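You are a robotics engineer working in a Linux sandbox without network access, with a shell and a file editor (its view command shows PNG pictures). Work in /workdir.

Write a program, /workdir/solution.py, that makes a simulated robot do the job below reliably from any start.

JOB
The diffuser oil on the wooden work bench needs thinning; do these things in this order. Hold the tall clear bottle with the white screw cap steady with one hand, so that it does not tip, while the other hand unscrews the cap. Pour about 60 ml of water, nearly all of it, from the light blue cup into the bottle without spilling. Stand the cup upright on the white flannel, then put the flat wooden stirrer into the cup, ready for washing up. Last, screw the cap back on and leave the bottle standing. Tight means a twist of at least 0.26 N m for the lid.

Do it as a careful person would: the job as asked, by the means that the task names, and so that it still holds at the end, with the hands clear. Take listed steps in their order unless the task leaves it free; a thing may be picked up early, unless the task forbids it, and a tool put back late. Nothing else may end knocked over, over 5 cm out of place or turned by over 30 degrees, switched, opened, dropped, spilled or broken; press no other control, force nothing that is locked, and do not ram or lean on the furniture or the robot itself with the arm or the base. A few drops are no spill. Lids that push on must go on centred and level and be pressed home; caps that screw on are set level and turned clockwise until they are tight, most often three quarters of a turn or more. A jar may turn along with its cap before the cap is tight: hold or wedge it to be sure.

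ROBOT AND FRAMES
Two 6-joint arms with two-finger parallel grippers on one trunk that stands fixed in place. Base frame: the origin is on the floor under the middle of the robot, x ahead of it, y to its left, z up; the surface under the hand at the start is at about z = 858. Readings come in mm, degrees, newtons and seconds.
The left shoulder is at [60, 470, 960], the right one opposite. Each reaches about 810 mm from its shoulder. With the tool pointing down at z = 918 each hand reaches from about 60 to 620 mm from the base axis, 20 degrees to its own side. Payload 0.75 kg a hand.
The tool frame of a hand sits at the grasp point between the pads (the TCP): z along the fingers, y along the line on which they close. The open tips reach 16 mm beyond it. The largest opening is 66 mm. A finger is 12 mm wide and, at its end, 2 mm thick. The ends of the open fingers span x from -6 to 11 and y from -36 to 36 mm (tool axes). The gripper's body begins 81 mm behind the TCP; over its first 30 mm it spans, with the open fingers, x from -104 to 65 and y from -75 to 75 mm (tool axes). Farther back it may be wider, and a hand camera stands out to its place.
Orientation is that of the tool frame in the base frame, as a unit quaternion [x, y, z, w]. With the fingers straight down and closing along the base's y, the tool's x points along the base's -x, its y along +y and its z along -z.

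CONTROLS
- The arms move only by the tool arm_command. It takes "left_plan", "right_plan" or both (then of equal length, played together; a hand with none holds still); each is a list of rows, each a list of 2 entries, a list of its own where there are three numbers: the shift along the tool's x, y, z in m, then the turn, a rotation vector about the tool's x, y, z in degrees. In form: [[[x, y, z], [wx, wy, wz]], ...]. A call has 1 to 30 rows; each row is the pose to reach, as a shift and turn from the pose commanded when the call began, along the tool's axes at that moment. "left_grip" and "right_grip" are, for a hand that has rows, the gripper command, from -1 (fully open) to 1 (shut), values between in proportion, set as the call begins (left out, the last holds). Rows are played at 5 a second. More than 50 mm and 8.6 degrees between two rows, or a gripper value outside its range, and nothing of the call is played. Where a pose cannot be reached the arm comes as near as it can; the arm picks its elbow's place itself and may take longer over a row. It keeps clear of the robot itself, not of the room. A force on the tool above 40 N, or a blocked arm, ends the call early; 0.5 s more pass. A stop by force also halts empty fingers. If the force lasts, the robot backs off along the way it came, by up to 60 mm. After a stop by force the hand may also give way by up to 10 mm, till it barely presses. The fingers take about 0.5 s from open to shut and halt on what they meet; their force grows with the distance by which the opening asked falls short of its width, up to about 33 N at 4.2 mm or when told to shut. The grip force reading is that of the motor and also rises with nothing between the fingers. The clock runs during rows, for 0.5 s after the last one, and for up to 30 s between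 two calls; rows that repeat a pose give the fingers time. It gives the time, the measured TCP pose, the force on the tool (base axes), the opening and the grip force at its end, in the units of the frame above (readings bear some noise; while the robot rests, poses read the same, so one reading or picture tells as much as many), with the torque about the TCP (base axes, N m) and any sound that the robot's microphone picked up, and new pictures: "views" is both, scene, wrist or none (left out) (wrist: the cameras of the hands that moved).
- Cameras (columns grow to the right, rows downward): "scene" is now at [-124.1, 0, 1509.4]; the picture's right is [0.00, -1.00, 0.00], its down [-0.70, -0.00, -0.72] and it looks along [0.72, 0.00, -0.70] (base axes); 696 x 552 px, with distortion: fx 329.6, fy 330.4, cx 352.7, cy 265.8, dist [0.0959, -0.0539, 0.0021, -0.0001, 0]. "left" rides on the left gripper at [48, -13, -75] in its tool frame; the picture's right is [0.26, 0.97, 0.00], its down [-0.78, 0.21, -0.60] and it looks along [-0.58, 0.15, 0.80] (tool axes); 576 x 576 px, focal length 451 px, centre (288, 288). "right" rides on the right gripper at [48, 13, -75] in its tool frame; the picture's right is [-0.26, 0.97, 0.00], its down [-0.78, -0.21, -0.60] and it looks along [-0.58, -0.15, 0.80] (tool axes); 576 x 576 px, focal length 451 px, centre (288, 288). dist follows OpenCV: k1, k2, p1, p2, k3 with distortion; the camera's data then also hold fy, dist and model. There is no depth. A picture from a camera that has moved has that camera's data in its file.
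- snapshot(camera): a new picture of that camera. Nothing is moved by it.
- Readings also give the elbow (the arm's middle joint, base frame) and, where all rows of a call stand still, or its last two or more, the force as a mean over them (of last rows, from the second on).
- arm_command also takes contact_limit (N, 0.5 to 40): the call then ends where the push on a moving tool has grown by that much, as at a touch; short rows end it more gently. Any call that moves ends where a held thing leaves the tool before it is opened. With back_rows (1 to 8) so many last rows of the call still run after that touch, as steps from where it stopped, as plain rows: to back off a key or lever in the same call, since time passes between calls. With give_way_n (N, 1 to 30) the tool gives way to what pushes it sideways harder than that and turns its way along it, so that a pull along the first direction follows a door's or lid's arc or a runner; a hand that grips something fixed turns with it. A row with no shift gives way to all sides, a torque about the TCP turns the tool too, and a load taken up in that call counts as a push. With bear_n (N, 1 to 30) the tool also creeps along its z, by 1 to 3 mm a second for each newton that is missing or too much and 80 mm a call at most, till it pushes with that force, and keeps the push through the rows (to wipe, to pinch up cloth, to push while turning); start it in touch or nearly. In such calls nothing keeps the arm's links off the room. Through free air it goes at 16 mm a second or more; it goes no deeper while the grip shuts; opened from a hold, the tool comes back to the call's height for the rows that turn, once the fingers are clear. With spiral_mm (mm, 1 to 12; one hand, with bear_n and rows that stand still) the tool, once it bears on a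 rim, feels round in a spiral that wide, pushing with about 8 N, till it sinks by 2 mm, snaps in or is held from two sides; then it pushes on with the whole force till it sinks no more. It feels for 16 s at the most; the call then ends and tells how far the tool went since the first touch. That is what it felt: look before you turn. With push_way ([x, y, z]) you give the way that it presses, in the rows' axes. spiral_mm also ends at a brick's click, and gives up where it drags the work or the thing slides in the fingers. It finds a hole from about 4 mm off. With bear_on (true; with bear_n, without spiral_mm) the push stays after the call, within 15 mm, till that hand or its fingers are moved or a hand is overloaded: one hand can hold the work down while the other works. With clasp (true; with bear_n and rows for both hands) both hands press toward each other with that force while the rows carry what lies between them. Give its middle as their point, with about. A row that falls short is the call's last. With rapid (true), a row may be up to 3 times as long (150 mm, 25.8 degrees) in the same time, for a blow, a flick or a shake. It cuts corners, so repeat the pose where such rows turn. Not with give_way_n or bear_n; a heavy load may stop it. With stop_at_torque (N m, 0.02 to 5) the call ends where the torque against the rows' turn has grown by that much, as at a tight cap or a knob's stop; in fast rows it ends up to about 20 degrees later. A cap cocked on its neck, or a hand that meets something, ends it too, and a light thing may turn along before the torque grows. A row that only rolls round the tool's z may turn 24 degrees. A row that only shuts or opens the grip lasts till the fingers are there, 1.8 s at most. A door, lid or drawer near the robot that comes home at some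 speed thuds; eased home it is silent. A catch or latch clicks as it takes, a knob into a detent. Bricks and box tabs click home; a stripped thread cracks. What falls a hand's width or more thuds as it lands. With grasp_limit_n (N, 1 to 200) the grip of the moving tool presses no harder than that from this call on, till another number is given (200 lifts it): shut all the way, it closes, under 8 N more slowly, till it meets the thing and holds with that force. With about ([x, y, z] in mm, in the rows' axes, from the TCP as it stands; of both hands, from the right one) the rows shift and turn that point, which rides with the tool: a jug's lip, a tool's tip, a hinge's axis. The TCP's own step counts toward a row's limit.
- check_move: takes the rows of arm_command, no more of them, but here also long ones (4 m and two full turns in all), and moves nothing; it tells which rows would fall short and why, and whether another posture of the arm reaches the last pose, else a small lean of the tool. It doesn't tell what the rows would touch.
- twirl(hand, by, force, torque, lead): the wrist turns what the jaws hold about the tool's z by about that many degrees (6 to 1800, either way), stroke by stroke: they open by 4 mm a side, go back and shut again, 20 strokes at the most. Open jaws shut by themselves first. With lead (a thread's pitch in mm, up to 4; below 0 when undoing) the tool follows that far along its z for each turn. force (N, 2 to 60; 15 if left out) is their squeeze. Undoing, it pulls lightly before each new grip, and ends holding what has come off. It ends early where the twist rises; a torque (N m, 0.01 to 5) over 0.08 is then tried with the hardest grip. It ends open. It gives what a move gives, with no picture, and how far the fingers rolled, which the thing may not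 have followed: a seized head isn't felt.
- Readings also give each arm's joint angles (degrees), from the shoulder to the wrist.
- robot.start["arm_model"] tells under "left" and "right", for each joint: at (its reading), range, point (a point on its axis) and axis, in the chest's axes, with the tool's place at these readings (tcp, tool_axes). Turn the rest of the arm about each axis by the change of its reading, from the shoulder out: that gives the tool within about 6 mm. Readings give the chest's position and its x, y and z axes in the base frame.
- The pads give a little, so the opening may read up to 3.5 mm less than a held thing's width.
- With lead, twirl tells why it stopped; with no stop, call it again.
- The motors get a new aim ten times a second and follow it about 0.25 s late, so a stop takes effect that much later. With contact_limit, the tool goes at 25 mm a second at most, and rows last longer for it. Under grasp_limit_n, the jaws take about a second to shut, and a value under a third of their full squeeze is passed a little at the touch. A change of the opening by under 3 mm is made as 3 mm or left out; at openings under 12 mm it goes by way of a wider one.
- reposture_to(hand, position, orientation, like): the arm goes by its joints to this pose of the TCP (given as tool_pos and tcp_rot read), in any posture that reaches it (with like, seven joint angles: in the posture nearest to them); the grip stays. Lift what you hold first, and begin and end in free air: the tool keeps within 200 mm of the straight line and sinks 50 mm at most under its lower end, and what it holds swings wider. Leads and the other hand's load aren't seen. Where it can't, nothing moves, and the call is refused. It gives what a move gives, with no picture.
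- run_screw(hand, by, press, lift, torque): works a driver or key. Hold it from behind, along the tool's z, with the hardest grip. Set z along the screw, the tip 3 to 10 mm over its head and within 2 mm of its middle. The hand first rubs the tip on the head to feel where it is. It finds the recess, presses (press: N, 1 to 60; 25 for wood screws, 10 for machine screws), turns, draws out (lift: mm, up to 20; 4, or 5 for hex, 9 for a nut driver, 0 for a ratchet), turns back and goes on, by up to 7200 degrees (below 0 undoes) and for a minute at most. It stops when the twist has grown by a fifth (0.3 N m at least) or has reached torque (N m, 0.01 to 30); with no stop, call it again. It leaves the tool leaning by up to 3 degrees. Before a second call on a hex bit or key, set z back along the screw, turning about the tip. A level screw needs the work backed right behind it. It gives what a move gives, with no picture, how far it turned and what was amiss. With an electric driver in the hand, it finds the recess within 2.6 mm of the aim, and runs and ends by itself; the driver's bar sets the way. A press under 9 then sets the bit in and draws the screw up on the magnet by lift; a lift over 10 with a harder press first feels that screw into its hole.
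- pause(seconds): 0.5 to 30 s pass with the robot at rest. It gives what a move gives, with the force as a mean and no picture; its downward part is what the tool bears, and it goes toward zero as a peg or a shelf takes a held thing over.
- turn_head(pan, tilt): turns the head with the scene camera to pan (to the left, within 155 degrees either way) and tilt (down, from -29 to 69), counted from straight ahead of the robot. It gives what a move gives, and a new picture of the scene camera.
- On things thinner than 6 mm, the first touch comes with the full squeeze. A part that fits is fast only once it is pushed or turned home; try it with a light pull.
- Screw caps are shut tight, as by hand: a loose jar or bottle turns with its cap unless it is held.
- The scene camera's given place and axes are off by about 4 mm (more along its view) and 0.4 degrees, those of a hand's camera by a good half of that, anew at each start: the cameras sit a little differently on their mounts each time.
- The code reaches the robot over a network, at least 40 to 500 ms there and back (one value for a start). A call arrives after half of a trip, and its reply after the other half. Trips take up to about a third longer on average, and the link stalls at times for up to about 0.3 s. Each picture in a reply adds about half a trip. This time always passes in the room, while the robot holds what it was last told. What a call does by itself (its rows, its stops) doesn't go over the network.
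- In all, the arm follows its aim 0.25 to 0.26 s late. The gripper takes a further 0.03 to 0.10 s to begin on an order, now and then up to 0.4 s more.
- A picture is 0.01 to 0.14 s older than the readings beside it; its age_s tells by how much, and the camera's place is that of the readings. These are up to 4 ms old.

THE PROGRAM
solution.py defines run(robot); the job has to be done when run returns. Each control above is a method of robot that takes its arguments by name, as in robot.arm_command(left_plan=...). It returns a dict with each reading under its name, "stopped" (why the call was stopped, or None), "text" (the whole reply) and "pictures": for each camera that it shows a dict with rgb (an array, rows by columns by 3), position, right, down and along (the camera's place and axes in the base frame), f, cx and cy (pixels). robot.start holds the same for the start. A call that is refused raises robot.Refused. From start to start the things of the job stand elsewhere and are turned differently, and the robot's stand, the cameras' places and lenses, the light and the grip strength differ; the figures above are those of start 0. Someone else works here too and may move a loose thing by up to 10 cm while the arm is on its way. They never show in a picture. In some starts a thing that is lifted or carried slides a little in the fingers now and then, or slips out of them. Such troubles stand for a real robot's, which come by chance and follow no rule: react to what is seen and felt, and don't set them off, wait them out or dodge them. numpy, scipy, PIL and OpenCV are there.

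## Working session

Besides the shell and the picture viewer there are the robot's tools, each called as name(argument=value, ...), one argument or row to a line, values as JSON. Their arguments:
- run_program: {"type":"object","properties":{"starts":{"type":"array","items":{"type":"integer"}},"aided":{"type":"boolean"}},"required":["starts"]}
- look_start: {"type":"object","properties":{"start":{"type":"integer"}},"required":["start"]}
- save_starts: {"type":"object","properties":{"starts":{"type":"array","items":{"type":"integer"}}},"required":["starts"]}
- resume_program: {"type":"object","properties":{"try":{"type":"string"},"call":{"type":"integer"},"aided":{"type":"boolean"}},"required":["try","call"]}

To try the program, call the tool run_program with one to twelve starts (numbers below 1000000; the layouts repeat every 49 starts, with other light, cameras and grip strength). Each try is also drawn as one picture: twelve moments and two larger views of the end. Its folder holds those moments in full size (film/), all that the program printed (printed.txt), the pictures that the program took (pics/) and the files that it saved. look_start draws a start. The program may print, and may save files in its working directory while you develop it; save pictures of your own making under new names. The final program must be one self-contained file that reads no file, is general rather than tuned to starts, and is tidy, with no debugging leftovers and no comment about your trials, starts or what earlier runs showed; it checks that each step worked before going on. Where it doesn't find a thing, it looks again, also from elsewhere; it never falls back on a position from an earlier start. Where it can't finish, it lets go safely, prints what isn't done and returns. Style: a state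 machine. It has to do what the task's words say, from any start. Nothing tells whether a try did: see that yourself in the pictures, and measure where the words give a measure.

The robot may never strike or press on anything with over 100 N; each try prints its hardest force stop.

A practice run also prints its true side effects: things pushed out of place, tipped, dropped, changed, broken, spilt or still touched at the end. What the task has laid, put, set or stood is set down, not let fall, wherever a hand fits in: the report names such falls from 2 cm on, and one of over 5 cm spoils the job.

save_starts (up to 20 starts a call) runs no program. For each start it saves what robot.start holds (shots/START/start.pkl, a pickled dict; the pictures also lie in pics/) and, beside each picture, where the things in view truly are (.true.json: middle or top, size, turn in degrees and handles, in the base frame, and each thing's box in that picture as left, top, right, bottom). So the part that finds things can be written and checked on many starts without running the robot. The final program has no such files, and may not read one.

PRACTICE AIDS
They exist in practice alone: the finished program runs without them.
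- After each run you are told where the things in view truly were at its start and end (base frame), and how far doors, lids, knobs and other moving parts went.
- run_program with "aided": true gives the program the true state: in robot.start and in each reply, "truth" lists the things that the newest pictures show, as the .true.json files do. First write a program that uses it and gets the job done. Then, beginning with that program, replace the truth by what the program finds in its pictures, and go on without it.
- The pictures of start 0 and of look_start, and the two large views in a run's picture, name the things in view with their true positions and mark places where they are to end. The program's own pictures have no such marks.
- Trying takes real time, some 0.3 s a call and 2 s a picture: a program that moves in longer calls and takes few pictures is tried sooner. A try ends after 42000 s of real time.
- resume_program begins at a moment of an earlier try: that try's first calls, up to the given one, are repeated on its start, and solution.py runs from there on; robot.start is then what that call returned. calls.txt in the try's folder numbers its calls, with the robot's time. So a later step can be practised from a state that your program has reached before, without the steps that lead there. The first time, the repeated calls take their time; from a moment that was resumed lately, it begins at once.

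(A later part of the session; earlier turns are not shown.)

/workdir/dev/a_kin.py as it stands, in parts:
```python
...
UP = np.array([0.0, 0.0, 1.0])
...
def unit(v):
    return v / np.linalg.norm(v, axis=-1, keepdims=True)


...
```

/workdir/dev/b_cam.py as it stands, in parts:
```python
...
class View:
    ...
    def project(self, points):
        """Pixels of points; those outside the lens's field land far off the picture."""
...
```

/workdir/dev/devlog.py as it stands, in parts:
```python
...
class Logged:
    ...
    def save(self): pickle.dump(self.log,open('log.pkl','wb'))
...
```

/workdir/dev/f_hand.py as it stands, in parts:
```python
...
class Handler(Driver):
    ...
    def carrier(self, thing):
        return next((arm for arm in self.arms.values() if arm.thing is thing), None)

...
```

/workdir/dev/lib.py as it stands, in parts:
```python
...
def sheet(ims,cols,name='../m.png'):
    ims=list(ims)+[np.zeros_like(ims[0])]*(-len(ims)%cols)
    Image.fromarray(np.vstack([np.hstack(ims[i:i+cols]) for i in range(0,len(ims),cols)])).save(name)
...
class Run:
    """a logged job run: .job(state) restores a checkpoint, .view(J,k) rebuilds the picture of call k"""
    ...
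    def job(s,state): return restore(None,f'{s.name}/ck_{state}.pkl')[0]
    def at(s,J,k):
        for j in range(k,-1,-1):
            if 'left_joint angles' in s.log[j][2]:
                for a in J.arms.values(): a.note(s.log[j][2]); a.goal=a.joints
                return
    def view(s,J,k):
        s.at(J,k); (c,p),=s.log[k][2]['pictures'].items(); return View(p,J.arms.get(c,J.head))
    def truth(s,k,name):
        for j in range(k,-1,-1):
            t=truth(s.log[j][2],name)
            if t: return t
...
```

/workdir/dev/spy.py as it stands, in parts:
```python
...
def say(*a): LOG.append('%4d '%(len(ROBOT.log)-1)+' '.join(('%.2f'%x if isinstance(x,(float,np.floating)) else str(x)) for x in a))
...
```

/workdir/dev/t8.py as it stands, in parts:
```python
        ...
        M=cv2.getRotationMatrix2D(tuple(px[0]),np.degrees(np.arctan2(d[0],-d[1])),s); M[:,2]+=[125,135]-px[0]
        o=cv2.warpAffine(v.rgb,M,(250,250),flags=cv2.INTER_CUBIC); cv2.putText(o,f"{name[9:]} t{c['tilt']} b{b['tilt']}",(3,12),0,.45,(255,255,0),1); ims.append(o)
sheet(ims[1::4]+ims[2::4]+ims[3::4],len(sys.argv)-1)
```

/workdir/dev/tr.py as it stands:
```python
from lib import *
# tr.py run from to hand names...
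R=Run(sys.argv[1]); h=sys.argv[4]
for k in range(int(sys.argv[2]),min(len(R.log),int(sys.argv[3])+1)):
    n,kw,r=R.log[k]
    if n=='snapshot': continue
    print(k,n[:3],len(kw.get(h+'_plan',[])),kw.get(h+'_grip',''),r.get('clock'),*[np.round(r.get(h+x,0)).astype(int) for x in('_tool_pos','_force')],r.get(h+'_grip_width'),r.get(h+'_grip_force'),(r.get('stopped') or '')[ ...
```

```bash
cd /workdir/dev; cat t9.py t10.py; python3 - <<'E'
from lib import *
R=Run('031_start7')
ks=[int(l.split()[0]) for l in open('../runs/031_start7/say.txt') if 'watch_hold' in l]
print(ks)
for t in R.log[ks[2]][2]['truth']: print(t)
E
sed -n 90,101p ../runs/031_start7/calls.txt | cut -c1-200; ls ../runs/031_start7; ls -l --time-style=full-iso ../runs/031_start7/pics | sed -n '70,76p'
```

```text
from lib import *
ims=[];B=[]
for name in sys.argv[1:]:
    R=Run(name); J=R.job('pour'); k0=[int(l.split()[0]) for l in open(f'../runs/{name}/say.txt') if '== stand_cup' in l][0]
    g=level_grid(J.bottle.place-125,J.bottle.place+125,J.bench.z,1.)[:250,:250]; V=[]
    for k in range(k0,len(R.log)):
        if R.log[k][0] in('snapshot','turn_head'): V.append(R.view(J,k))
    def top(V):
        S=[];W=[]
        for v in V:
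            im=v.rgb.astype(np.float32)*v.carrier.gains; im[np.isnan(v.without(v.tints[0].copy(),J.bottle.spheres*[1,1,1,.85]))]=np.nan
            S.append(sample(im,v.project(g)))
        return np.nan_to_num(np.nanmedian(S,0)).clip(0,255).astype(np.uint8)[::-1,::-1]
    B.append(top(J.views)); ims.append(top(V))
sheet(B+ims,len(ims))
from lib import *
R=Run(sys.argv[1]); J=Run('028_start2').job('stand_cup'); ims=[]; ks=[k for k,l in enumerate(R.log) if l[0]=='snapshot']
for k in ks[1:-2]:
    v=R.view(J,k); c=R.truth(k,'beaker'); m=J.bottle.place+UP*213
    px=v.project(np.array([m,m+UP*30])); d=px[1]-px[0]; s=200/70*np.linalg.norm(m-v.origin)/v.focal[0]
    M=cv2.getRotationMatrix2D(tuple(px[0]),np.degrees(np.arctan2(d[0],-d[1])),s); M[:,2]+=[100,100]-px[0]
    o=cv2.warpAffine(v.rgb,M,(200,200),flags=cv2.INTER_CUBIC); cv2.putText(o,f"t{c['tilt']}",(3,12),0,.45,(255,255,0),1); ims.append(o)
ims=(ims+[ims[0]*0]*12)[:12]; A=np.vstack([np.hstack(ims[i:i+6]) for i in(0,6)])
pic=lambda k:np.asarray(list(R.log[k][2]['pictures'].values())[0]['rgb'],np.uint8)
B=np.hstack([cv2.resize(pic(k),(400,400),interpolation=cv2.INTER_AREA) for k in ks[-3:]]); Image.fromarray(np.vstack([A,B])).save('../m.png')
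[91, 93, 95, 98]
{'name': 'diffuser oil bottle', 'centre': [462.0, 49.0, 966.0], 'size': [76.0, 76.0, 213.0], 'yaw': -52.0, 'tilt': 0, 'foot_top_z': [859.0, 1072.0]}
{'name': 'soaking beaker', 'centre': [417.0, 30.0, 1099.0], 'size': [66.0, 64.0, 85.0], 'yaw': -69.0, 'tilt': 75, 'foot_top_z': [1052.0, 1146.0]}
{'name': 'face flannel', 'centre': [520.0, -194.0, 862.0], 'corners': [[597.0, -116.0, 862.0], [440.0, -112.0, 862.0], [438.0, -270.0, 862.0], [595.0, -274.0, 862.0]], 'top_z': 863.0, 'own_corners': [[440.0, -112.0, 862.0], [438.0, -270.0, 862.0], [595.0, -274.0, 862.0], [597.0, -116.0, 862.0]], 'lies_open': 1.0}
{'name': 'wooden stirrer', 'centre': [566.0, 251.0, 862.0], 'size': [180.0, 20.0, 6.0], 'yaw': -17.0, 'tilt': 0, 'foot_top_z': [859.0, 865.0]}
{'name': 'electric toothbrush', 'centre': [747.0, 13.0, 967.0], 'size': [31.0, 31.0, 215.0], 'yaw': -89.0, 'tilt': 0, 'foot_top_z': [859.0, 1074.0]}
{'name': 'label roll', 'centre': [721.0, -147.0, 874.0], 'size': [60.0, 60.0, 30.0], 'yaw': -89.0, 'tilt': 0, 'foot_top_z': [859.0, 889.0]}
{'name': 'stud press lever', 'centre': [758.0, -317.0, 1087.0], 'handles': [[704.0, -318.0, 1114.0]], 'moves': 'turns', 'axis': [0.02, -1.0, 0.0], 'pivot': [894.0, -314.0, 1029.0], 'now': -0.0, 'shut_open': [0.0, 32.0]}
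{'name': 'laundry tag', 'centre': [705.0, 122.0, 860.0], 'size': [75.0, 50.0, 0.0], 'yaw': -84.0, 'tilt': 0, 'foot_top_z': [859.0, 860.0]}
{'name': 'lid', 'centre': [438.0, 359.0, 874.0], 'size': [38.0, 38.0, 30.0], 'yaw': -54.0, 'tilt': 0, 'foot_top_z': [859.0, 889.0]}
{'name': 'laundry tag', 'centre': [794.0, -66.0, 860.0], 'size': [75.0, 50.0, 0.0], 'yaw': -96.0, 'tilt': 0, 'foot_top_z': [859.0, 860.0]}
{'name': 'rechargeable battery', 'centre': [713.0, 207.0, 870.0], 'size': [14.0, 50.0, 14.0], 'yaw': -89.0, 'tilt': 9, 'foot_top_z': [862.0, 878.0]}
{'name': 'leather tab', 'centre': [695.0, -358.0, 864.0], 'size': [62.0, 34.0, 9.0], 'yaw': -101.0, 'tilt': 0, 'foot_top_z': [859.0, 868.0]}
{'name': 'stud press ram', 'centre': [824.0, -315.0, 976.0], 'moves': 'slides', 'axis': [0.0, 0.0, -1.0], 'now': 0.0, 'shut_open': [0.0, 37.0]}
{'name': 'rechargeable battery', 'centre': [712.0, 237.0, 870.0], 'size': [14.0, 50.0, 14.0], 'yaw': -89.0, 'tilt': 9, 'foot_top_z': [862.0, 878.0]}
{'name': 'battery tray', 'centre': [712.0, 253.0, 865.0], 'size': [130.0, 70.0, 12.0], 'yaw': -89.0, 'tilt': 0, 'foot_top_z': [859.0, 871.0]}
{'name': 'rechargeable battery', 'centre': [712.0, 269.0, 870.0], 'size': [14.0, 50.0, 14.0], 'yaw': -89.0, 'tilt': 9, 'foot_top_z': [862.0, 878.0]}
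90 226.2 s arm_command
91 226.3 s snapshot
92 229.0 s arm_command
93 229.1 s snapshot
94 231.5 s arm_command
95 231.6 s snapshot
96 233.8 s arm_command
97 237.4 s pause
98 237.5 s snapshot
99 241.7 s arm_command
100 246.5 s arm_command
101 249.6 s arm_command
calls.txt
ck_dip_stirrer.pkl
ck_pour.pkl
ck_set_cap_on.pkl
ck_stand_cup.pkl
ck_tighten.pkl
ck_unscrew.pkl
film
film.png
fits.pkl
log.pkl
pics
printed.txt
say.txt
solution.py
-rw-r--r-- 1 agent agent    191 1970-01-01 00:00:00.000000000 +0000 103_left.json
-rw-r--r-- 1 agent agent 416911 1970-01-01 00:00:00.000000000 +0000 103_left.png
-rw-r--r-- 1 agent agent    199 1970-01-01 00:00:00.000000000 +0000 108_right.json
-rw-r--r-- 1 agent agent 433942 1970-01-01 00:00:00.000000000 +0000 108_right.png
-rw-r--r-- 1 agent agent    199 1970-01-01 00:00:00.000000000 +0000 110_right.json
-rw-r--r-- 1 agent agent 443133 1970-01-01 00:00:00.000000000 +0000 110_right.png
-rw-r--r-- 1 agent agent    272 1970-01-01 00:00:00.000000000 +0000 111_scene.json
```

```bash
cd /workdir/dev; cat > t14.py <<'E'
from lib import *
# true lip position relative to the true mouth (ahead, aside, above), from truth centre/tilt and the planned heading
for name in sys.argv[1:]:
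    R=Run(name); J=R.job('stand_cup'); arm=J.carrier(J.cup)
    ks=[int(l.split()[0]) for l in open(f'../runs/{name}/say.txt') if 'watch_hold' in l][-4:]; out=[]
    for k in ks:
        R.at(J,k); P=arm.load_pose; c=R.truth(k,'beaker'); b=R.truth(k,'oil bottle'); m=np.array([*b['centre'][:2],b['foot_top_z'][1]])
        h=unit(P[:3,2]*[1,1,0]); t=np.radians(c['tilt']); ax=h*np.sin(t)+UP*np.cos(t); dn=h*np.cos(t)-UP*np.sin(t)
        lip=np.array(c['centre'])+ax*42.5+dn*33.1-m
        out.append('t%d %s'%(c['tilt'],np.round([lip@h,lip@np.cross(UP,h),lip[2]],1)))
    print(name[4:],arm.name[0],'hd %.0f'%np.degrees(np.arctan2(h[1],h[0])),*out)
E
python3 t14.py 031_start{4,16,17,7,8,9,10,19,37}; python3 t9.py 031_start{4,16,17,7,8} && cp ../m.png ../m0.png;  python3 t9.py 031_start{9,10,19,37} && cp ../m.png ../m1.png; python3 - <<'E'
from PIL import Image; import numpy as np
a=np.array(Image.open('/workdir/m0.png'))[250:]; b=np.array(Image.open('/workdir/m1.png'))[250:]
b=np.hstack([b,np.zeros_like(b[:,:250])]); Image.fromarray(np.vstack([a,b])).save('/workdir/m.png')
E
```

```text
start4 l hd 20 t53 [ 2.6 -0.8 14.1] t65 [ 1.2 -0.4  9. ] t74 [ 0.9 -0.1  5.9] t80 [ 1.7 -0.4  4.8]
start16 l hd 10 t54 [ 3.8 -1.4 14.2] t66 [ 2.3 -1.6  9. ] t75 [ 0.6 -1.5  6. ] t81 [ 1.1 -2.2  5. ]
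start17 l hd 10 t54 [ 3.2  0.5 13.2] t66 [1.8 1.5 8. ] t75 [0.1 1.5 5. ] t81 [1.8 1.8 4. ]
start7 l hd 20 t54 [ 3.2 -1.9 13.2] t66 [ 2.2 -3.3  9. ] t75 [ 0.8 -2.4  6. ] t82 [ 0.1 -2.3  4.1]
start8 r hd -50 t54 [ 3.4  0.2 14.2] t66 [ 1.2 -0.3  9. ] t75 [ 0.7 -0.6  5. ] t81 [ 1.1 -0.3  5. ]
start9 l hd 20 t54 [ 1.6 -0.2 14.2] t66 [-0.9  0.1 10. ] t75 [-2.6 -0.3  7. ] t81 [-3.2 -0.9  6. ]
start10 l hd 30 t54 [ 2.4  0.5 14.2] t67 [ 1.  -0.7  7.1] t76 [0.  0.7 6.2] t82 [0.2 1.4 5.1]
start19 l hd 20 t54 [ 1.3 -1.5 12.2] t66 [ 0.7 -1.6  8. ] t75 [ 0.2 -1.3  5. ] t81 [ 0.9 -1.3  5. ]
start37 r hd 100 t54 [ 3.2  0.4 15.2] t66 [ 2.6  0.8 11. ] t75 [2.1 1.4 8. ] t82 [2.2 1.  5.1]/workdir/dev/t9.py:13: RuntimeWarning: All-NaN slice encountered
  return np.nan_to_num(np.nanmedian(S,0)).clip(0,255).astype(np.uint8)[::-1,::-1]
/workdir/dev/t9.py:13: RuntimeWarning: All-NaN slice encountered
  return np.nan_to_num(np.nanmedian(S,0)).clip(0,255).astype(np.uint8)[::-1,::-1]
```

View /workdir/m.png

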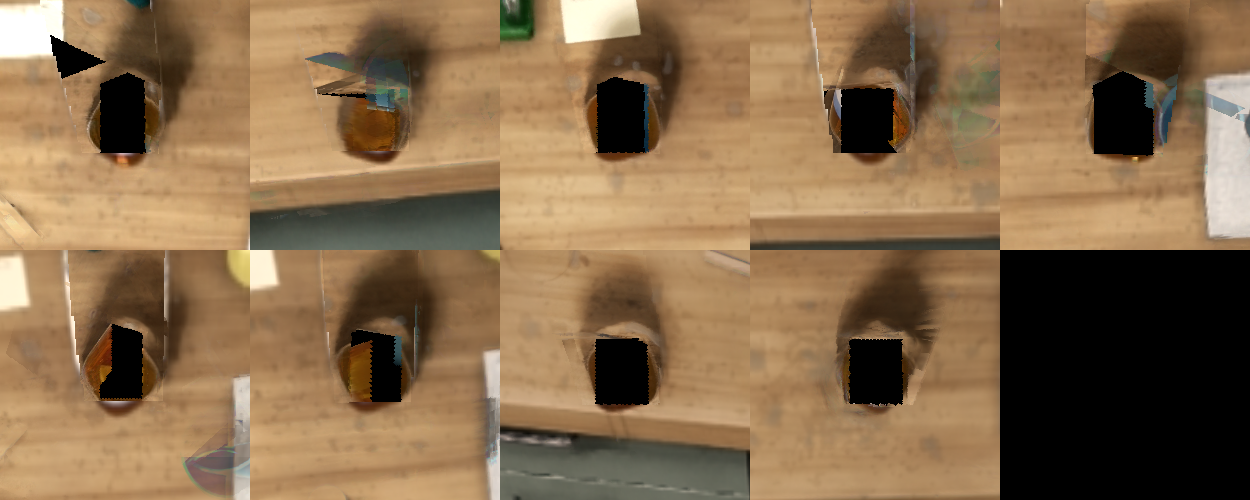

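```bash
cd /workdir/dev; python3 -c "import mujoco" 2>&1 | tail -1; which gcc cc g++ clang; python3 -c "import numba" 2>&1 | tail -1; cat exp15.py; cat > t15.py <<'E'
from lib import *
ims=[]
for name in sys.argv[1:]:
    R=Run(name); J=R.job('pour'); ks=[int(l.split()[0]) for l in open(f'../runs/{name}/say.txt') if 'watch_hold' in l][-4:]
    for k in ks:
        v=R.view(J,k); b=R.truth(k,'oil bottle'); c=R.truth(k,'beaker'); m=np.array([*b['centre'][:2],b['foot_top_z'][1]])
        px=v.project(np.array([m,m+UP*30])); d=px[1]-px[0]; s=330/80*np.linalg.norm(m-v.origin)/v.focal[0]
        M=cv2.getRotationMatrix2D(tuple(px[0]),np.degrees(np.arctan2(d[0],-d[1])),s); M[:,2]+=[165,165]-px[0]
        o=cv2.warpAffine(v.rgb,M,(330,330),flags=cv2.INTER_CUBIC); cv2.putText(o,f"{name[9:]} t{c['tilt']} b{b['tilt']}",(3,12),0,.45,(255,255,0),1); ims.append(o)
sheet(ims,4)
E
python3 t15.py 031_start7 031_start37 031_start8
```

```text
ModuleNotFoundError: No module named 'numba'
def run(robot):
    global ROBOT,JOB
    ROBOT=robot=Logged(robot); spy(); t0=time.time()
    J=JOB=Job(robot); state='calibrate_arms'; hurt=False
    try:
        for _ in range(8):
            if state=='pour': break
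            try:
                if hurt: J.recover()
                hurt=False; state=getattr(J,state)()
            except Trouble as t: say('TROUBLE',t); hurt=True
        arm=J.carrier(J.cap)
        for _ in range(3):
          try:
            plan=J.steadying([arm],[(0,arm.hold)],J.bottle.pose)
            hover=J.turning(arm,[(0,arm.hold)],plan.arm.posture(plan.stances[1]@plan.hold),J.bottle.place)
            J.travel(arm,hover.path[0]); J.sight_up(arm,J.bottle,170); foot=J.bottle.place
            plan=J.steady_bottle([arm],[(0,arm.hold)]); break
          except Trouble as t: say('TROUBLE',t); J.recover()
        mouth=frame(foot+UP*Bottle.MOUTH,plan.stances[0][:3,:3]); R=mouth[:3,:3]
        J.mouth=mouth
        for v in J.views: v.__dict__.pop('tints',0); v.__dict__.pop('black',0)
        checkpoint(robot,(J,''),'hook'); say('CK')
        def rel():
            a,b=truth(J.reply,'lid'),truth(J.reply,'oil bottle')
            return '%s t%s/%s'%(np.round((np.array(a['centre'])-b['centre']-[0,0,121.5])@R).astype(int),a.get('tilt'),b.get('tilt')) if a and b else ''
        def est(): return np.round(apply(np.linalg.inv(mouth),arm.load_pose[:3,3])).astype(int)
        for sign,off in [(1,(0,0)),(-1,(0,0)),(1,(0,3)),(-1,(0,3)),(1,(0,-3)),(-1,(0,-3)),(1,(3,0)),(-1,(-3,0)),(1,(-3,0)),(-1,(3,0))]:
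            m=mouth@frame((*off,0)); o=''
            P=[m@frame((a*sign,0,h),rot_y(np.radians(t*sign)))@arm.hold for a,h,t in ((6,14,14),(6,-4,14),(-4,-7,14),(-3,-13,0),(0,-20,0))]
            if not arm.follow(P,arm.goal): say('unreach',sign); continue
            for p in P:
                J.line(arm,p,speed=20.,spin=15.); o+=' | %s'%rel()
            say('HOOK',sign,off,o,est(),'%.0fs'%(time.time()-t0))
            J.line(arm,frame([*arm.load_pose[:2,3],mouth[2,3]+16],R)@arm.hold,speed=30.)
            J.check_hold(arm); J.scene()
    finally:
        open('say.txt','w').write('\n'.join(LOG)+'\n'); pickle.dump(FITS,open('fits.pkl','wb')); robot.save()which: no gcc in (/usr/local/sbin:/usr/local/bin:/usr/sbin:/usr/bin:/sbin:/bin)
which: no cc in (/usr/local/sbin:/usr/local/bin:/usr/sbin:/usr/bin:/sbin:/bin)
which: no g++ in (/usr/local/sbin:/usr/local/bin:/usr/sbin:/usr/bin:/sbin:/bin)
which: no clang in (/usr/local/sbin:/usr/local/bin:/usr/sbin:/usr/bin:/sbin:/bin)
```

View /workdir/m.png

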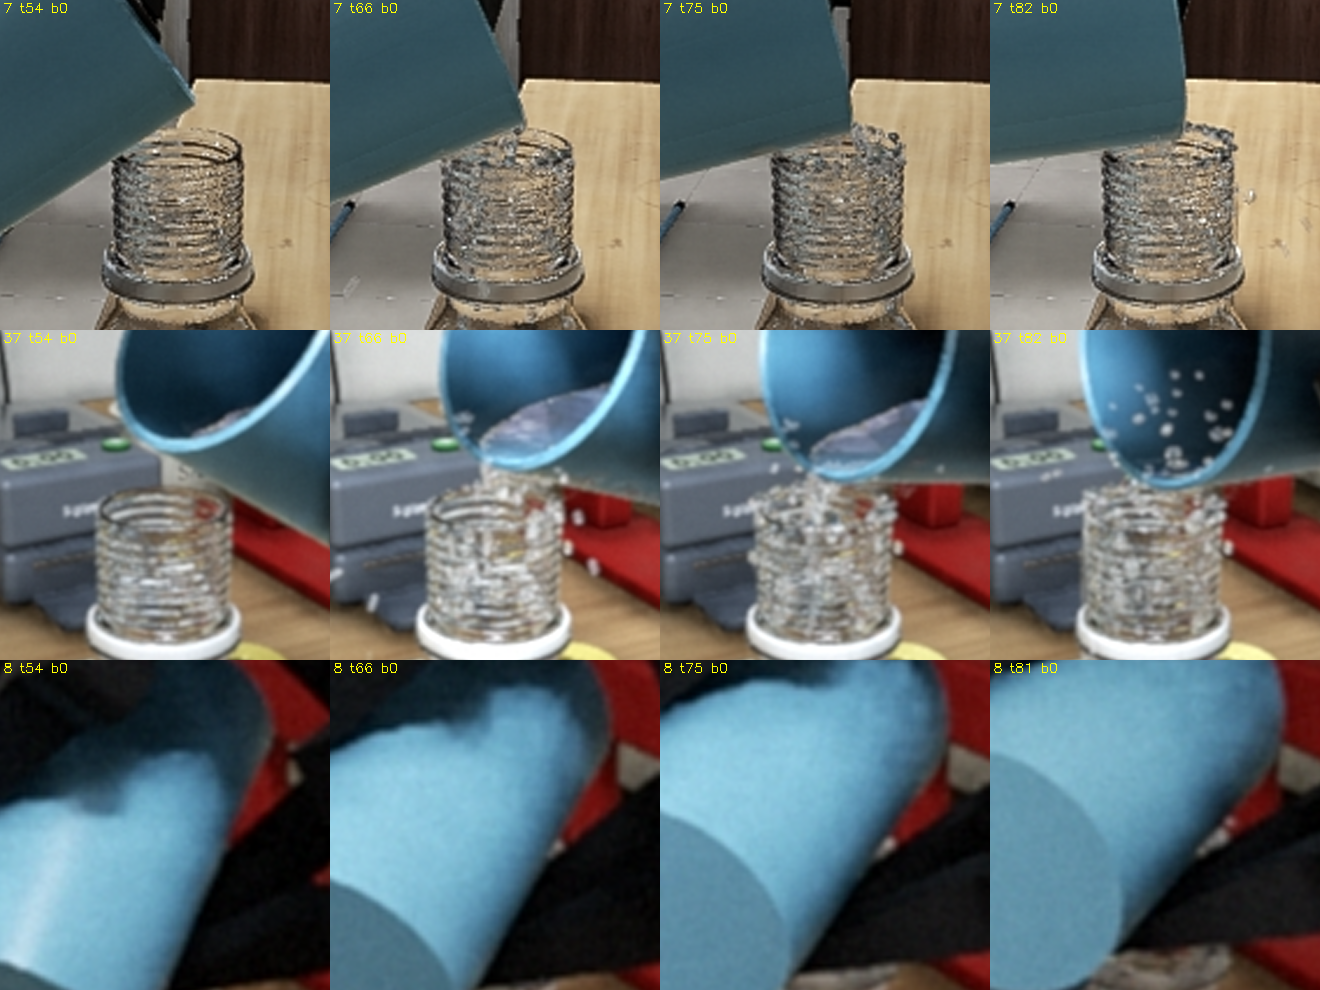

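```bash
cd /workdir/runs; for r in 031_start{4,7,8,9,10,16,17,19,37}; do echo "-- $r"; grep -B1 -A1 -h "shut.*stirrer" $r/say.txt | grep -v '^--' | cut -c1-100 | sed 's/  */ /g'; done; cd ../dev; python3 tr.py 031_start17 121 127 left stirrer;  python3 tr.py 031_start17 121 127 right stirrer | tail -4
```

```text
-- 031_start4
 127 touch [0.2 0.3 1.4] [6.3, 11.9, -8.2]
 128 shut left stirrer 10.70 [ 0.4 -0. -2.4 -0.1 -0.1 -0. ]
 130 check_hold held stirrer [-0.4 -0. -2.6 0. -1.3 -0.5] 0.77
-- 031_start7
 146 touch [1.1 1. 1.9] [2.2, 5.6, -9.1]
 147 shut left stirrer 10.70 [-1.9 2.5 -1.7 -0.3 -0.3 -0.2]
 149 check_hold held stirrer [-1.3 0.2 -3.1 0. 0.1 -0.7] 0.63
-- 031_start8
 152 touch [ 0.4 -0.6 3.1] [5.5, 17.7, -8.4]
 153 shut left stirrer 10.70 [-1.3 0.6 -1.9 -0.2 0.1 0.1]
 155 check_hold held stirrer [-0.7 0.2 -2. 0. -0.7 -0.6] 0.54
-- 031_start9
 128 touch [ 0.3 -0.6 3.9] [3.4, 14.1, -10.6]
 129 shut left stirrer 10.80 [-1.2 -0.3 -0.8 0.2 0.1 -0. ]
 131 check_hold held stirrer [ 0.1 -0.4 1. -0. -0.6 0.1] 0.64
-- 031_start10
 134 touch [1.1 0.4 1.4] [5.1, 13.1, -5.3]
 135 shut left stirrer 10.70 [ 1.7 -0.9 -1.8 -0. 0.2 -0.1]
 137 check_hold held stirrer [-1.8 0.2 0.8 -0. -2.5 0.2] 0.84
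 157 touch [-0.7 0.5 1.5] [5.4, 17.2, -10.1]
 158 shut left stirrer 10.70 [ 0. -0.7 -1.1 0.1 -0. 0.3]
 160 check_hold held stirrer [ 0.1 0.2 -0.5 0. -1.4 -0.2] 0.88
-- 031_start16
 165 touch [ 0.7 -1.2 4.4] [5.0, 17.6, -7.5]
 166 shut left stirrer 10.60 [-2.4 1.3 -3.4 -0.3 0.2 -0. ]
 168 check_hold held stirrer [-0.4 0.1 -1.1 0. 0.7 -0.5] 0.25
-- 031_start17
-- 031_start19
 211 TROUBLE Trouble('the fingers have missed the stirrer')
 211 shut1247 < pick1253 < fetch1269 < dip_stirrer1625
 211 == recover 8478s
 244 touch [-0.4 0.8 5.8] [0.9, 5.3, -9.3]
 245 shut right stirrer 10.60 [-3.9 -0.1 -4.1 0. -0.1 -0.4]
 247 check_hold held stirrer [ 0.2 0.4 1.4 0. 0. -0.3] 0.81
-- 031_start37
 150 touch [-0.3 2. 6.9] [4.6, 15.6, -8.1]
 151 shut right stirrer 10.80 [-2.3 1.1 -4.3 0.2 -0.3 -0.3]
 152 STOP stopped in row 3 (right hand): the held thing left the tool; the commanded pose is now the
 185 touch [-0.1 1.8 5.6] [4.5, 17.0, -5.0]
 186 shut right stirrer 10.80 [-2.1 0.9 -3.2 0. -0.3 -0.3]
 188 check_hold held stirrer [ 0.2 -0.2 -0.8 -0. -2.1 0.3] 0.59
121 arm 4 -0.21212121212121215 326.8 [312 299 992] [ 3 -1  7] 39.9 0.1  [281 395 862] t0
122 arm 19  331.7 [321 377 932] [10 -5  0] 39.9 0.1  [281 395 862] t0
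124 arm 6  334.4 [326 373 900] [2 0 8] 39.9 0.1  [281 395 862] t0
126 arm 5  336.7 [332 373 876] [2 1 8] 39.9 0.1  [281 395 862] t0
127 arm 6  338.7 [332 373 876] [-8  1  1] 39.9 0.1 stopped in row 6  [281 395 862] t0
122 arm 0  331.7 [ 292 -468 1216] [ 5 -1 -2] 66.1 0.1  [281 395 862] t0
124 arm 0  334.4 [ 292 -468 1216] [ 5 -1 -2] 66.1 0.1  [281 395 862] t0
126 arm 0  336.7 [ 292 -468 1216] [ 5 -1 -1] 66.1 0.1  [281 395 862] t0
127 arm 0  338.7 [ 292 -468 1216] [-2  1 -6] 66.1 0.0 stopped in row 6  [281 395 862] t0
```

```bash
cd /workdir/dev; cat > t16.py <<'E'
from lib import *
for name in sys.argv[1:]:
    R=Run(name); k=[int(l.split()[0]) for l in open(f'../runs/{name}/say.txt') if ' hook ' in l][0]
    h='left' if 'left_plan' in R.log[k][1] else 'right'; o='right' if h=='left' else 'left'; out=[]
    for j in (k,k+1):
        r=R.log[j][2]; a,b=R.truth(j,'lid'),R.truth(j,'oil bottle')
        out.append('%s t%s/%s F%s H%s'%((np.array(a['centre'])-b['centre']).astype(int),a['tilt'],b['tilt'],np.round(r[h+'_force']).astype(int),np.round(r[o+'_force']).astype(int)))
    print(name[9:],h[0],*out,'tool moved',np.array(R.log[k+1][2][h+'_tool_pos'])-R.log[k][2][h+'_tool_pos'])
for name in ('031_start16','031_start37','031_start19'):
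    R=Run(name); print([(R.truth(k,'oil bottle')['centre'],R.truth(k,'oil bottle')['yaw']) for k in (23,len(R.log)-1)])
E
python3 t16.py 031_start{4,7,8,9,10,16,19,37} | sed 's/  */ /g'
```

```text
4 l [ -1 1 101] t1/0 F[ 19 -10 5] H[ -6 -10 3] [ 0 0 98] t0/0 F[13 -6 2] H[ -5 -10 3] tool moved [ 0. 0. -0.1]
7 l [ 0 0 100] t0/0 F[ 17 -16 5] H[ -5 -12 3] [ 0 0 98] t0/0 F[ 16 -15 3] H[ -5 -11 3] tool moved [-0.1 0. -0.1]
8 r [ 0 0 103] t1/0 F[12 16 5] H[-9 9 4] [ 1 0 98] t0/0 F[1 1 0] H[-9 9 4] tool moved [-0.1 0.2 0. ]
9 l [ -1 0 101] t0/0 F[ 18 -16 5] H[-6 -8 2] [ 0 0 98] t0/0 F[ 17 -15 4] H[-6 -8 2] tool moved [-0.7 -0.7 -0.5]
10 l [ -1 1 102] t1/0 F[ 20 -17 4] H[-6 -9 3] [ 0 1 98] t0/0 F[ 19 -17 2] H[-6 -9 2] tool moved [-0.6 0.1 -1.8]
16 l [ -1 0 100] t1/0 F[15 -9 5] H[ -7 -12 3] [ 0 0 98] t0/0 F[16 -9 3] H[ -7 -12 2] tool moved [-0.3 0.7 -0.9]
19 l [ 0 0 100] t1/0 F[ 1 -2 3] H[ -7 -19 2] [ 0 0 98] t0/0 F[ 4 -3 3] H[ -7 -19 2] tool moved [0. 0. 0.]
37 r [ 0 1 101] t1/0 F[ 2 -2 8] H[-6 17 4] [ -4 -1 100] t0/0 F[3 1 7] H[-6 15 3] tool moved [-1.2 1.6 -1.4]
[([571.0, 167.0, 975.0], 78.0), ([435.0, 117.0, 975.0], 44.0)]
[([488.0, -35.0, 975.0], 65.0), ([377.0, -133.0, 975.0], -158.0)]
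[([510.0, -386.0, 967.0], 93.0), ([373.0, 148.0, 967.0], 174.0)]
```

```bash
cd /workdir/dev; python3 - <<'E' | sed 's/  */ /g'
from lib import *
R=Run('031_start37')
for j in [*range(231,266),*range(308,345,2)]:
    n,kw,r=R.log[j]
    if n!='arm_command': continue
    a,b=R.truth(j,'lid'),R.truth(j,'oil bottle'); h='right' if 'right_plan' in kw else 'left'
    snd=[l for l in r['text'].split('\n') if 'sound' in l.lower()]
    print(j,h[0],(np.array(a['centre'])-b['centre']).astype(int),int(a['yaw']),a['tilt'],'b',np.array(b['centre'],int),int(b['yaw']),b['tilt'],np.round(r[h+'_force']).astype(int),r[h+'_moment'][2],int(r[h+'_grip_width']),*snd)
E
```

```text
231 r [ -3 1 153] -55 1 b [ 383 -156 975] 53 0 [3 1 7] 0.12 35
233 r [ 3 11 121] -55 15 b [ 383 -156 975] 53 0 [12 11 10] 0.05 35
234 r [ 0 1 101] -56 1 b [ 383 -157 975] 53 0 [ 2 -2 8] 0.15 35
235 r [ -4 -1 100] -54 0 b [ 383 -157 975] 53 0 [3 1 7] 0.13 55
236 r [ -4 -1 100] -54 0 b [ 383 -157 975] 53 0 [ -1 -1 -10] -0.1 55
237 r [ -4 -1 100] -54 0 b [ 383 -157 975] 53 0 [-21 -8 -13] -0.23 55
238 r [ -4 -1 100] -54 0 b [ 383 -157 975] 53 0 [21 9 6] 0.24 55
240 r [ -4 -1 100] -54 0 b [ 383 -157 975] 53 0 [10 6 0] -0.24 55
241 r [ -4 -1 100] -54 0 b [ 383 -157 975] 53 0 [17 8 6] 0.27 55
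242 r [ -4 -1 100] -54 0 b [ 383 -157 975] 53 0 [16 7 6] 0.23 55
243 r [ -4 -1 100] -54 0 b [ 383 -157 975] 53 0 [14 7 5] 0.17 55
244 r [ -4 -1 100] -54 0 b [ 383 -157 975] 53 0 [12 8 5] 0.07 55
245 r [ -4 -1 100] -54 0 b [ 383 -157 975] 53 0 [-18 -9 -9] -0.25 55
246 r [ -4 -1 100] -54 0 b [ 383 -157 975] 53 0 [-15 -6 -8] -0.16 37
247 r [ -4 -1 100] -70 0 b [ 382 -155 975] 38 0 [16 7 3] 0.6 37
248 r [ -4 -1 100] -70 0 b [ 382 -155 975] 37 0 [18 8 5] 0.2 56
249 r [ -4 -1 100] -70 0 b [ 382 -155 975] 38 0 [-19 -9 -9] -0.24 56
250 r [ -4 -1 100] -69 0 b [ 382 -155 975] 38 0 [-17 -8 -6] -0.04 37
251 r [ -3 0 100] -69 0 b [ 382 -155 975] 38 0 [16 2 4] 0.74 37
252 r [ -4 -1 100] -69 0 b [ 382 -155 975] 38 0 [17 7 5] 0.27 56
253 r [ -4 -1 100] -69 0 b [ 382 -155 975] 38 0 [-18 -9 -8] -0.24 56
254 r [ -4 -1 100] -69 0 b [ 382 -155 975] 38 0 [-16 -5 -8] -0.12 37
255 r [ -4 0 101] -69 0 b [ 383 -155 975] 38 0 [18 1 7] 0.99 37
256 r [ -4 0 100] -69 0 b [ 382 -155 975] 38 0 [18 6 5] 0.23 56
257 r [ -4 -1 100] -69 0 b [ 382 -155 975] 38 0 [-18 -10 -9] -0.23 56
258 r [ -4 -1 100] -69 0 b [ 382 -155 975] 38 0 [-15 -6 -7] -0.16 37
259 r [ -3 0 101] -69 0 b [ 382 -155 975] 38 0 [18 1 4] 0.85 37
260 r [ -4 0 101] -69 0 b [ 382 -155 975] 38 0 [12 5 1] 0.28 56
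261 r [ -4 -1 101] -69 0 b [ 382 -155 975] 38 0 [-18 -8 -8] -0.23 56
262 r [ -4 -1 101] -69 0 b [ 382 -155 975] 38 0 [-20 -10 -13] -0.26 56
263 l [ -4 -1 100] -69 0 b [ 382 -155 975] 38 0 [ 1 -2 1] 0.29 66
264 l [ -4 -1 100] -69 0 b [ 382 -155 975] 38 0 [ 6 -22 -4] -0.28 66
265 r [ -4 -1 100] -69 0 b [ 382 -155 975] 38 0 [10 1 12] 0.05 56
308 r [ -3 -3 101] -36 0 b [ 378 -156 975] 71 0 [-6 -9 0] 0.18 33
310 r [ 4 -2 100] 39 1 b [ 381 -153 976] 146 1 [-19 -4 -7] -0.18 55
312 r [ 2 -4 101] 37 0 b [ 379 -153 975] 144 0 [ -6 -12 -6] 0.2 37
314 r [ 4 0 101] 95 0 b [ 378 -151 975] -158 0 [-7 -4 -3] 0.03 55
316 r [ 4 0 101] 94 0 b [ 378 -151 975] -159 0 [-5 -9 0] 0.44 36
318 r [ 3 2 100] 163 1 b [ 375 -154 979] -90 1 [-14 0 -24] -0.23 36
320 r [ 3 1 100] 164 2 b [ 379 -150 976] -89 2 [2 0 6] 0.21 56
322 r [ 4 1 100] 163 2 b [ 379 -150 976] -89 2 [-4 -4 0] 0.03 35
324 r [ -3 4 101] -123 0 b [ 380 -152 975] -16 0 [-15 -6 -8] -0.26 55
326 r [ -3 2 101] -122 0 b [ 380 -151 975] -15 0 [-6 -1 -5] -0.31 37
328 r [ -2 -1 101] -49 1 b [ 380 -153 978] 59 1 [-14 1 -25] -0.42 37
330 r [ -4 -2 101] -48 0 b [ 382 -151 975] 59 0 [6 3 6] 0.22 55
332 r [ -4 -2 101] -48 0 b [ 382 -151 975] 59 0 [-5 -6 0] 0.03 35
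334 r [ 0 -4 101] 24 0 b [ 382 -152 975] 131 0 [-12 -5 -5] -0.08 55
336 r [ 0 -4 101] 23 0 b [ 382 -151 975] 130 0 [ -8 -10 -6] 0.26 37
338 r [ 4 0 101] 76 1 b [ 377 -153 978] -176 1 [-15 -4 -25] -0.57 36
340 r [ 3 -1 101] 77 1 b [ 380 -150 975] -175 1 [2 0 5] 0.21 56
342 r [ 3 -2 101] 78 0 b [ 380 -149 975] -174 0 [-8 -9 -8] 0.11 37
344 r [ 4 3 101] 133 0 b [ 380 -152 975] -120 0 [-16 -7 -8] -0.22 55
```

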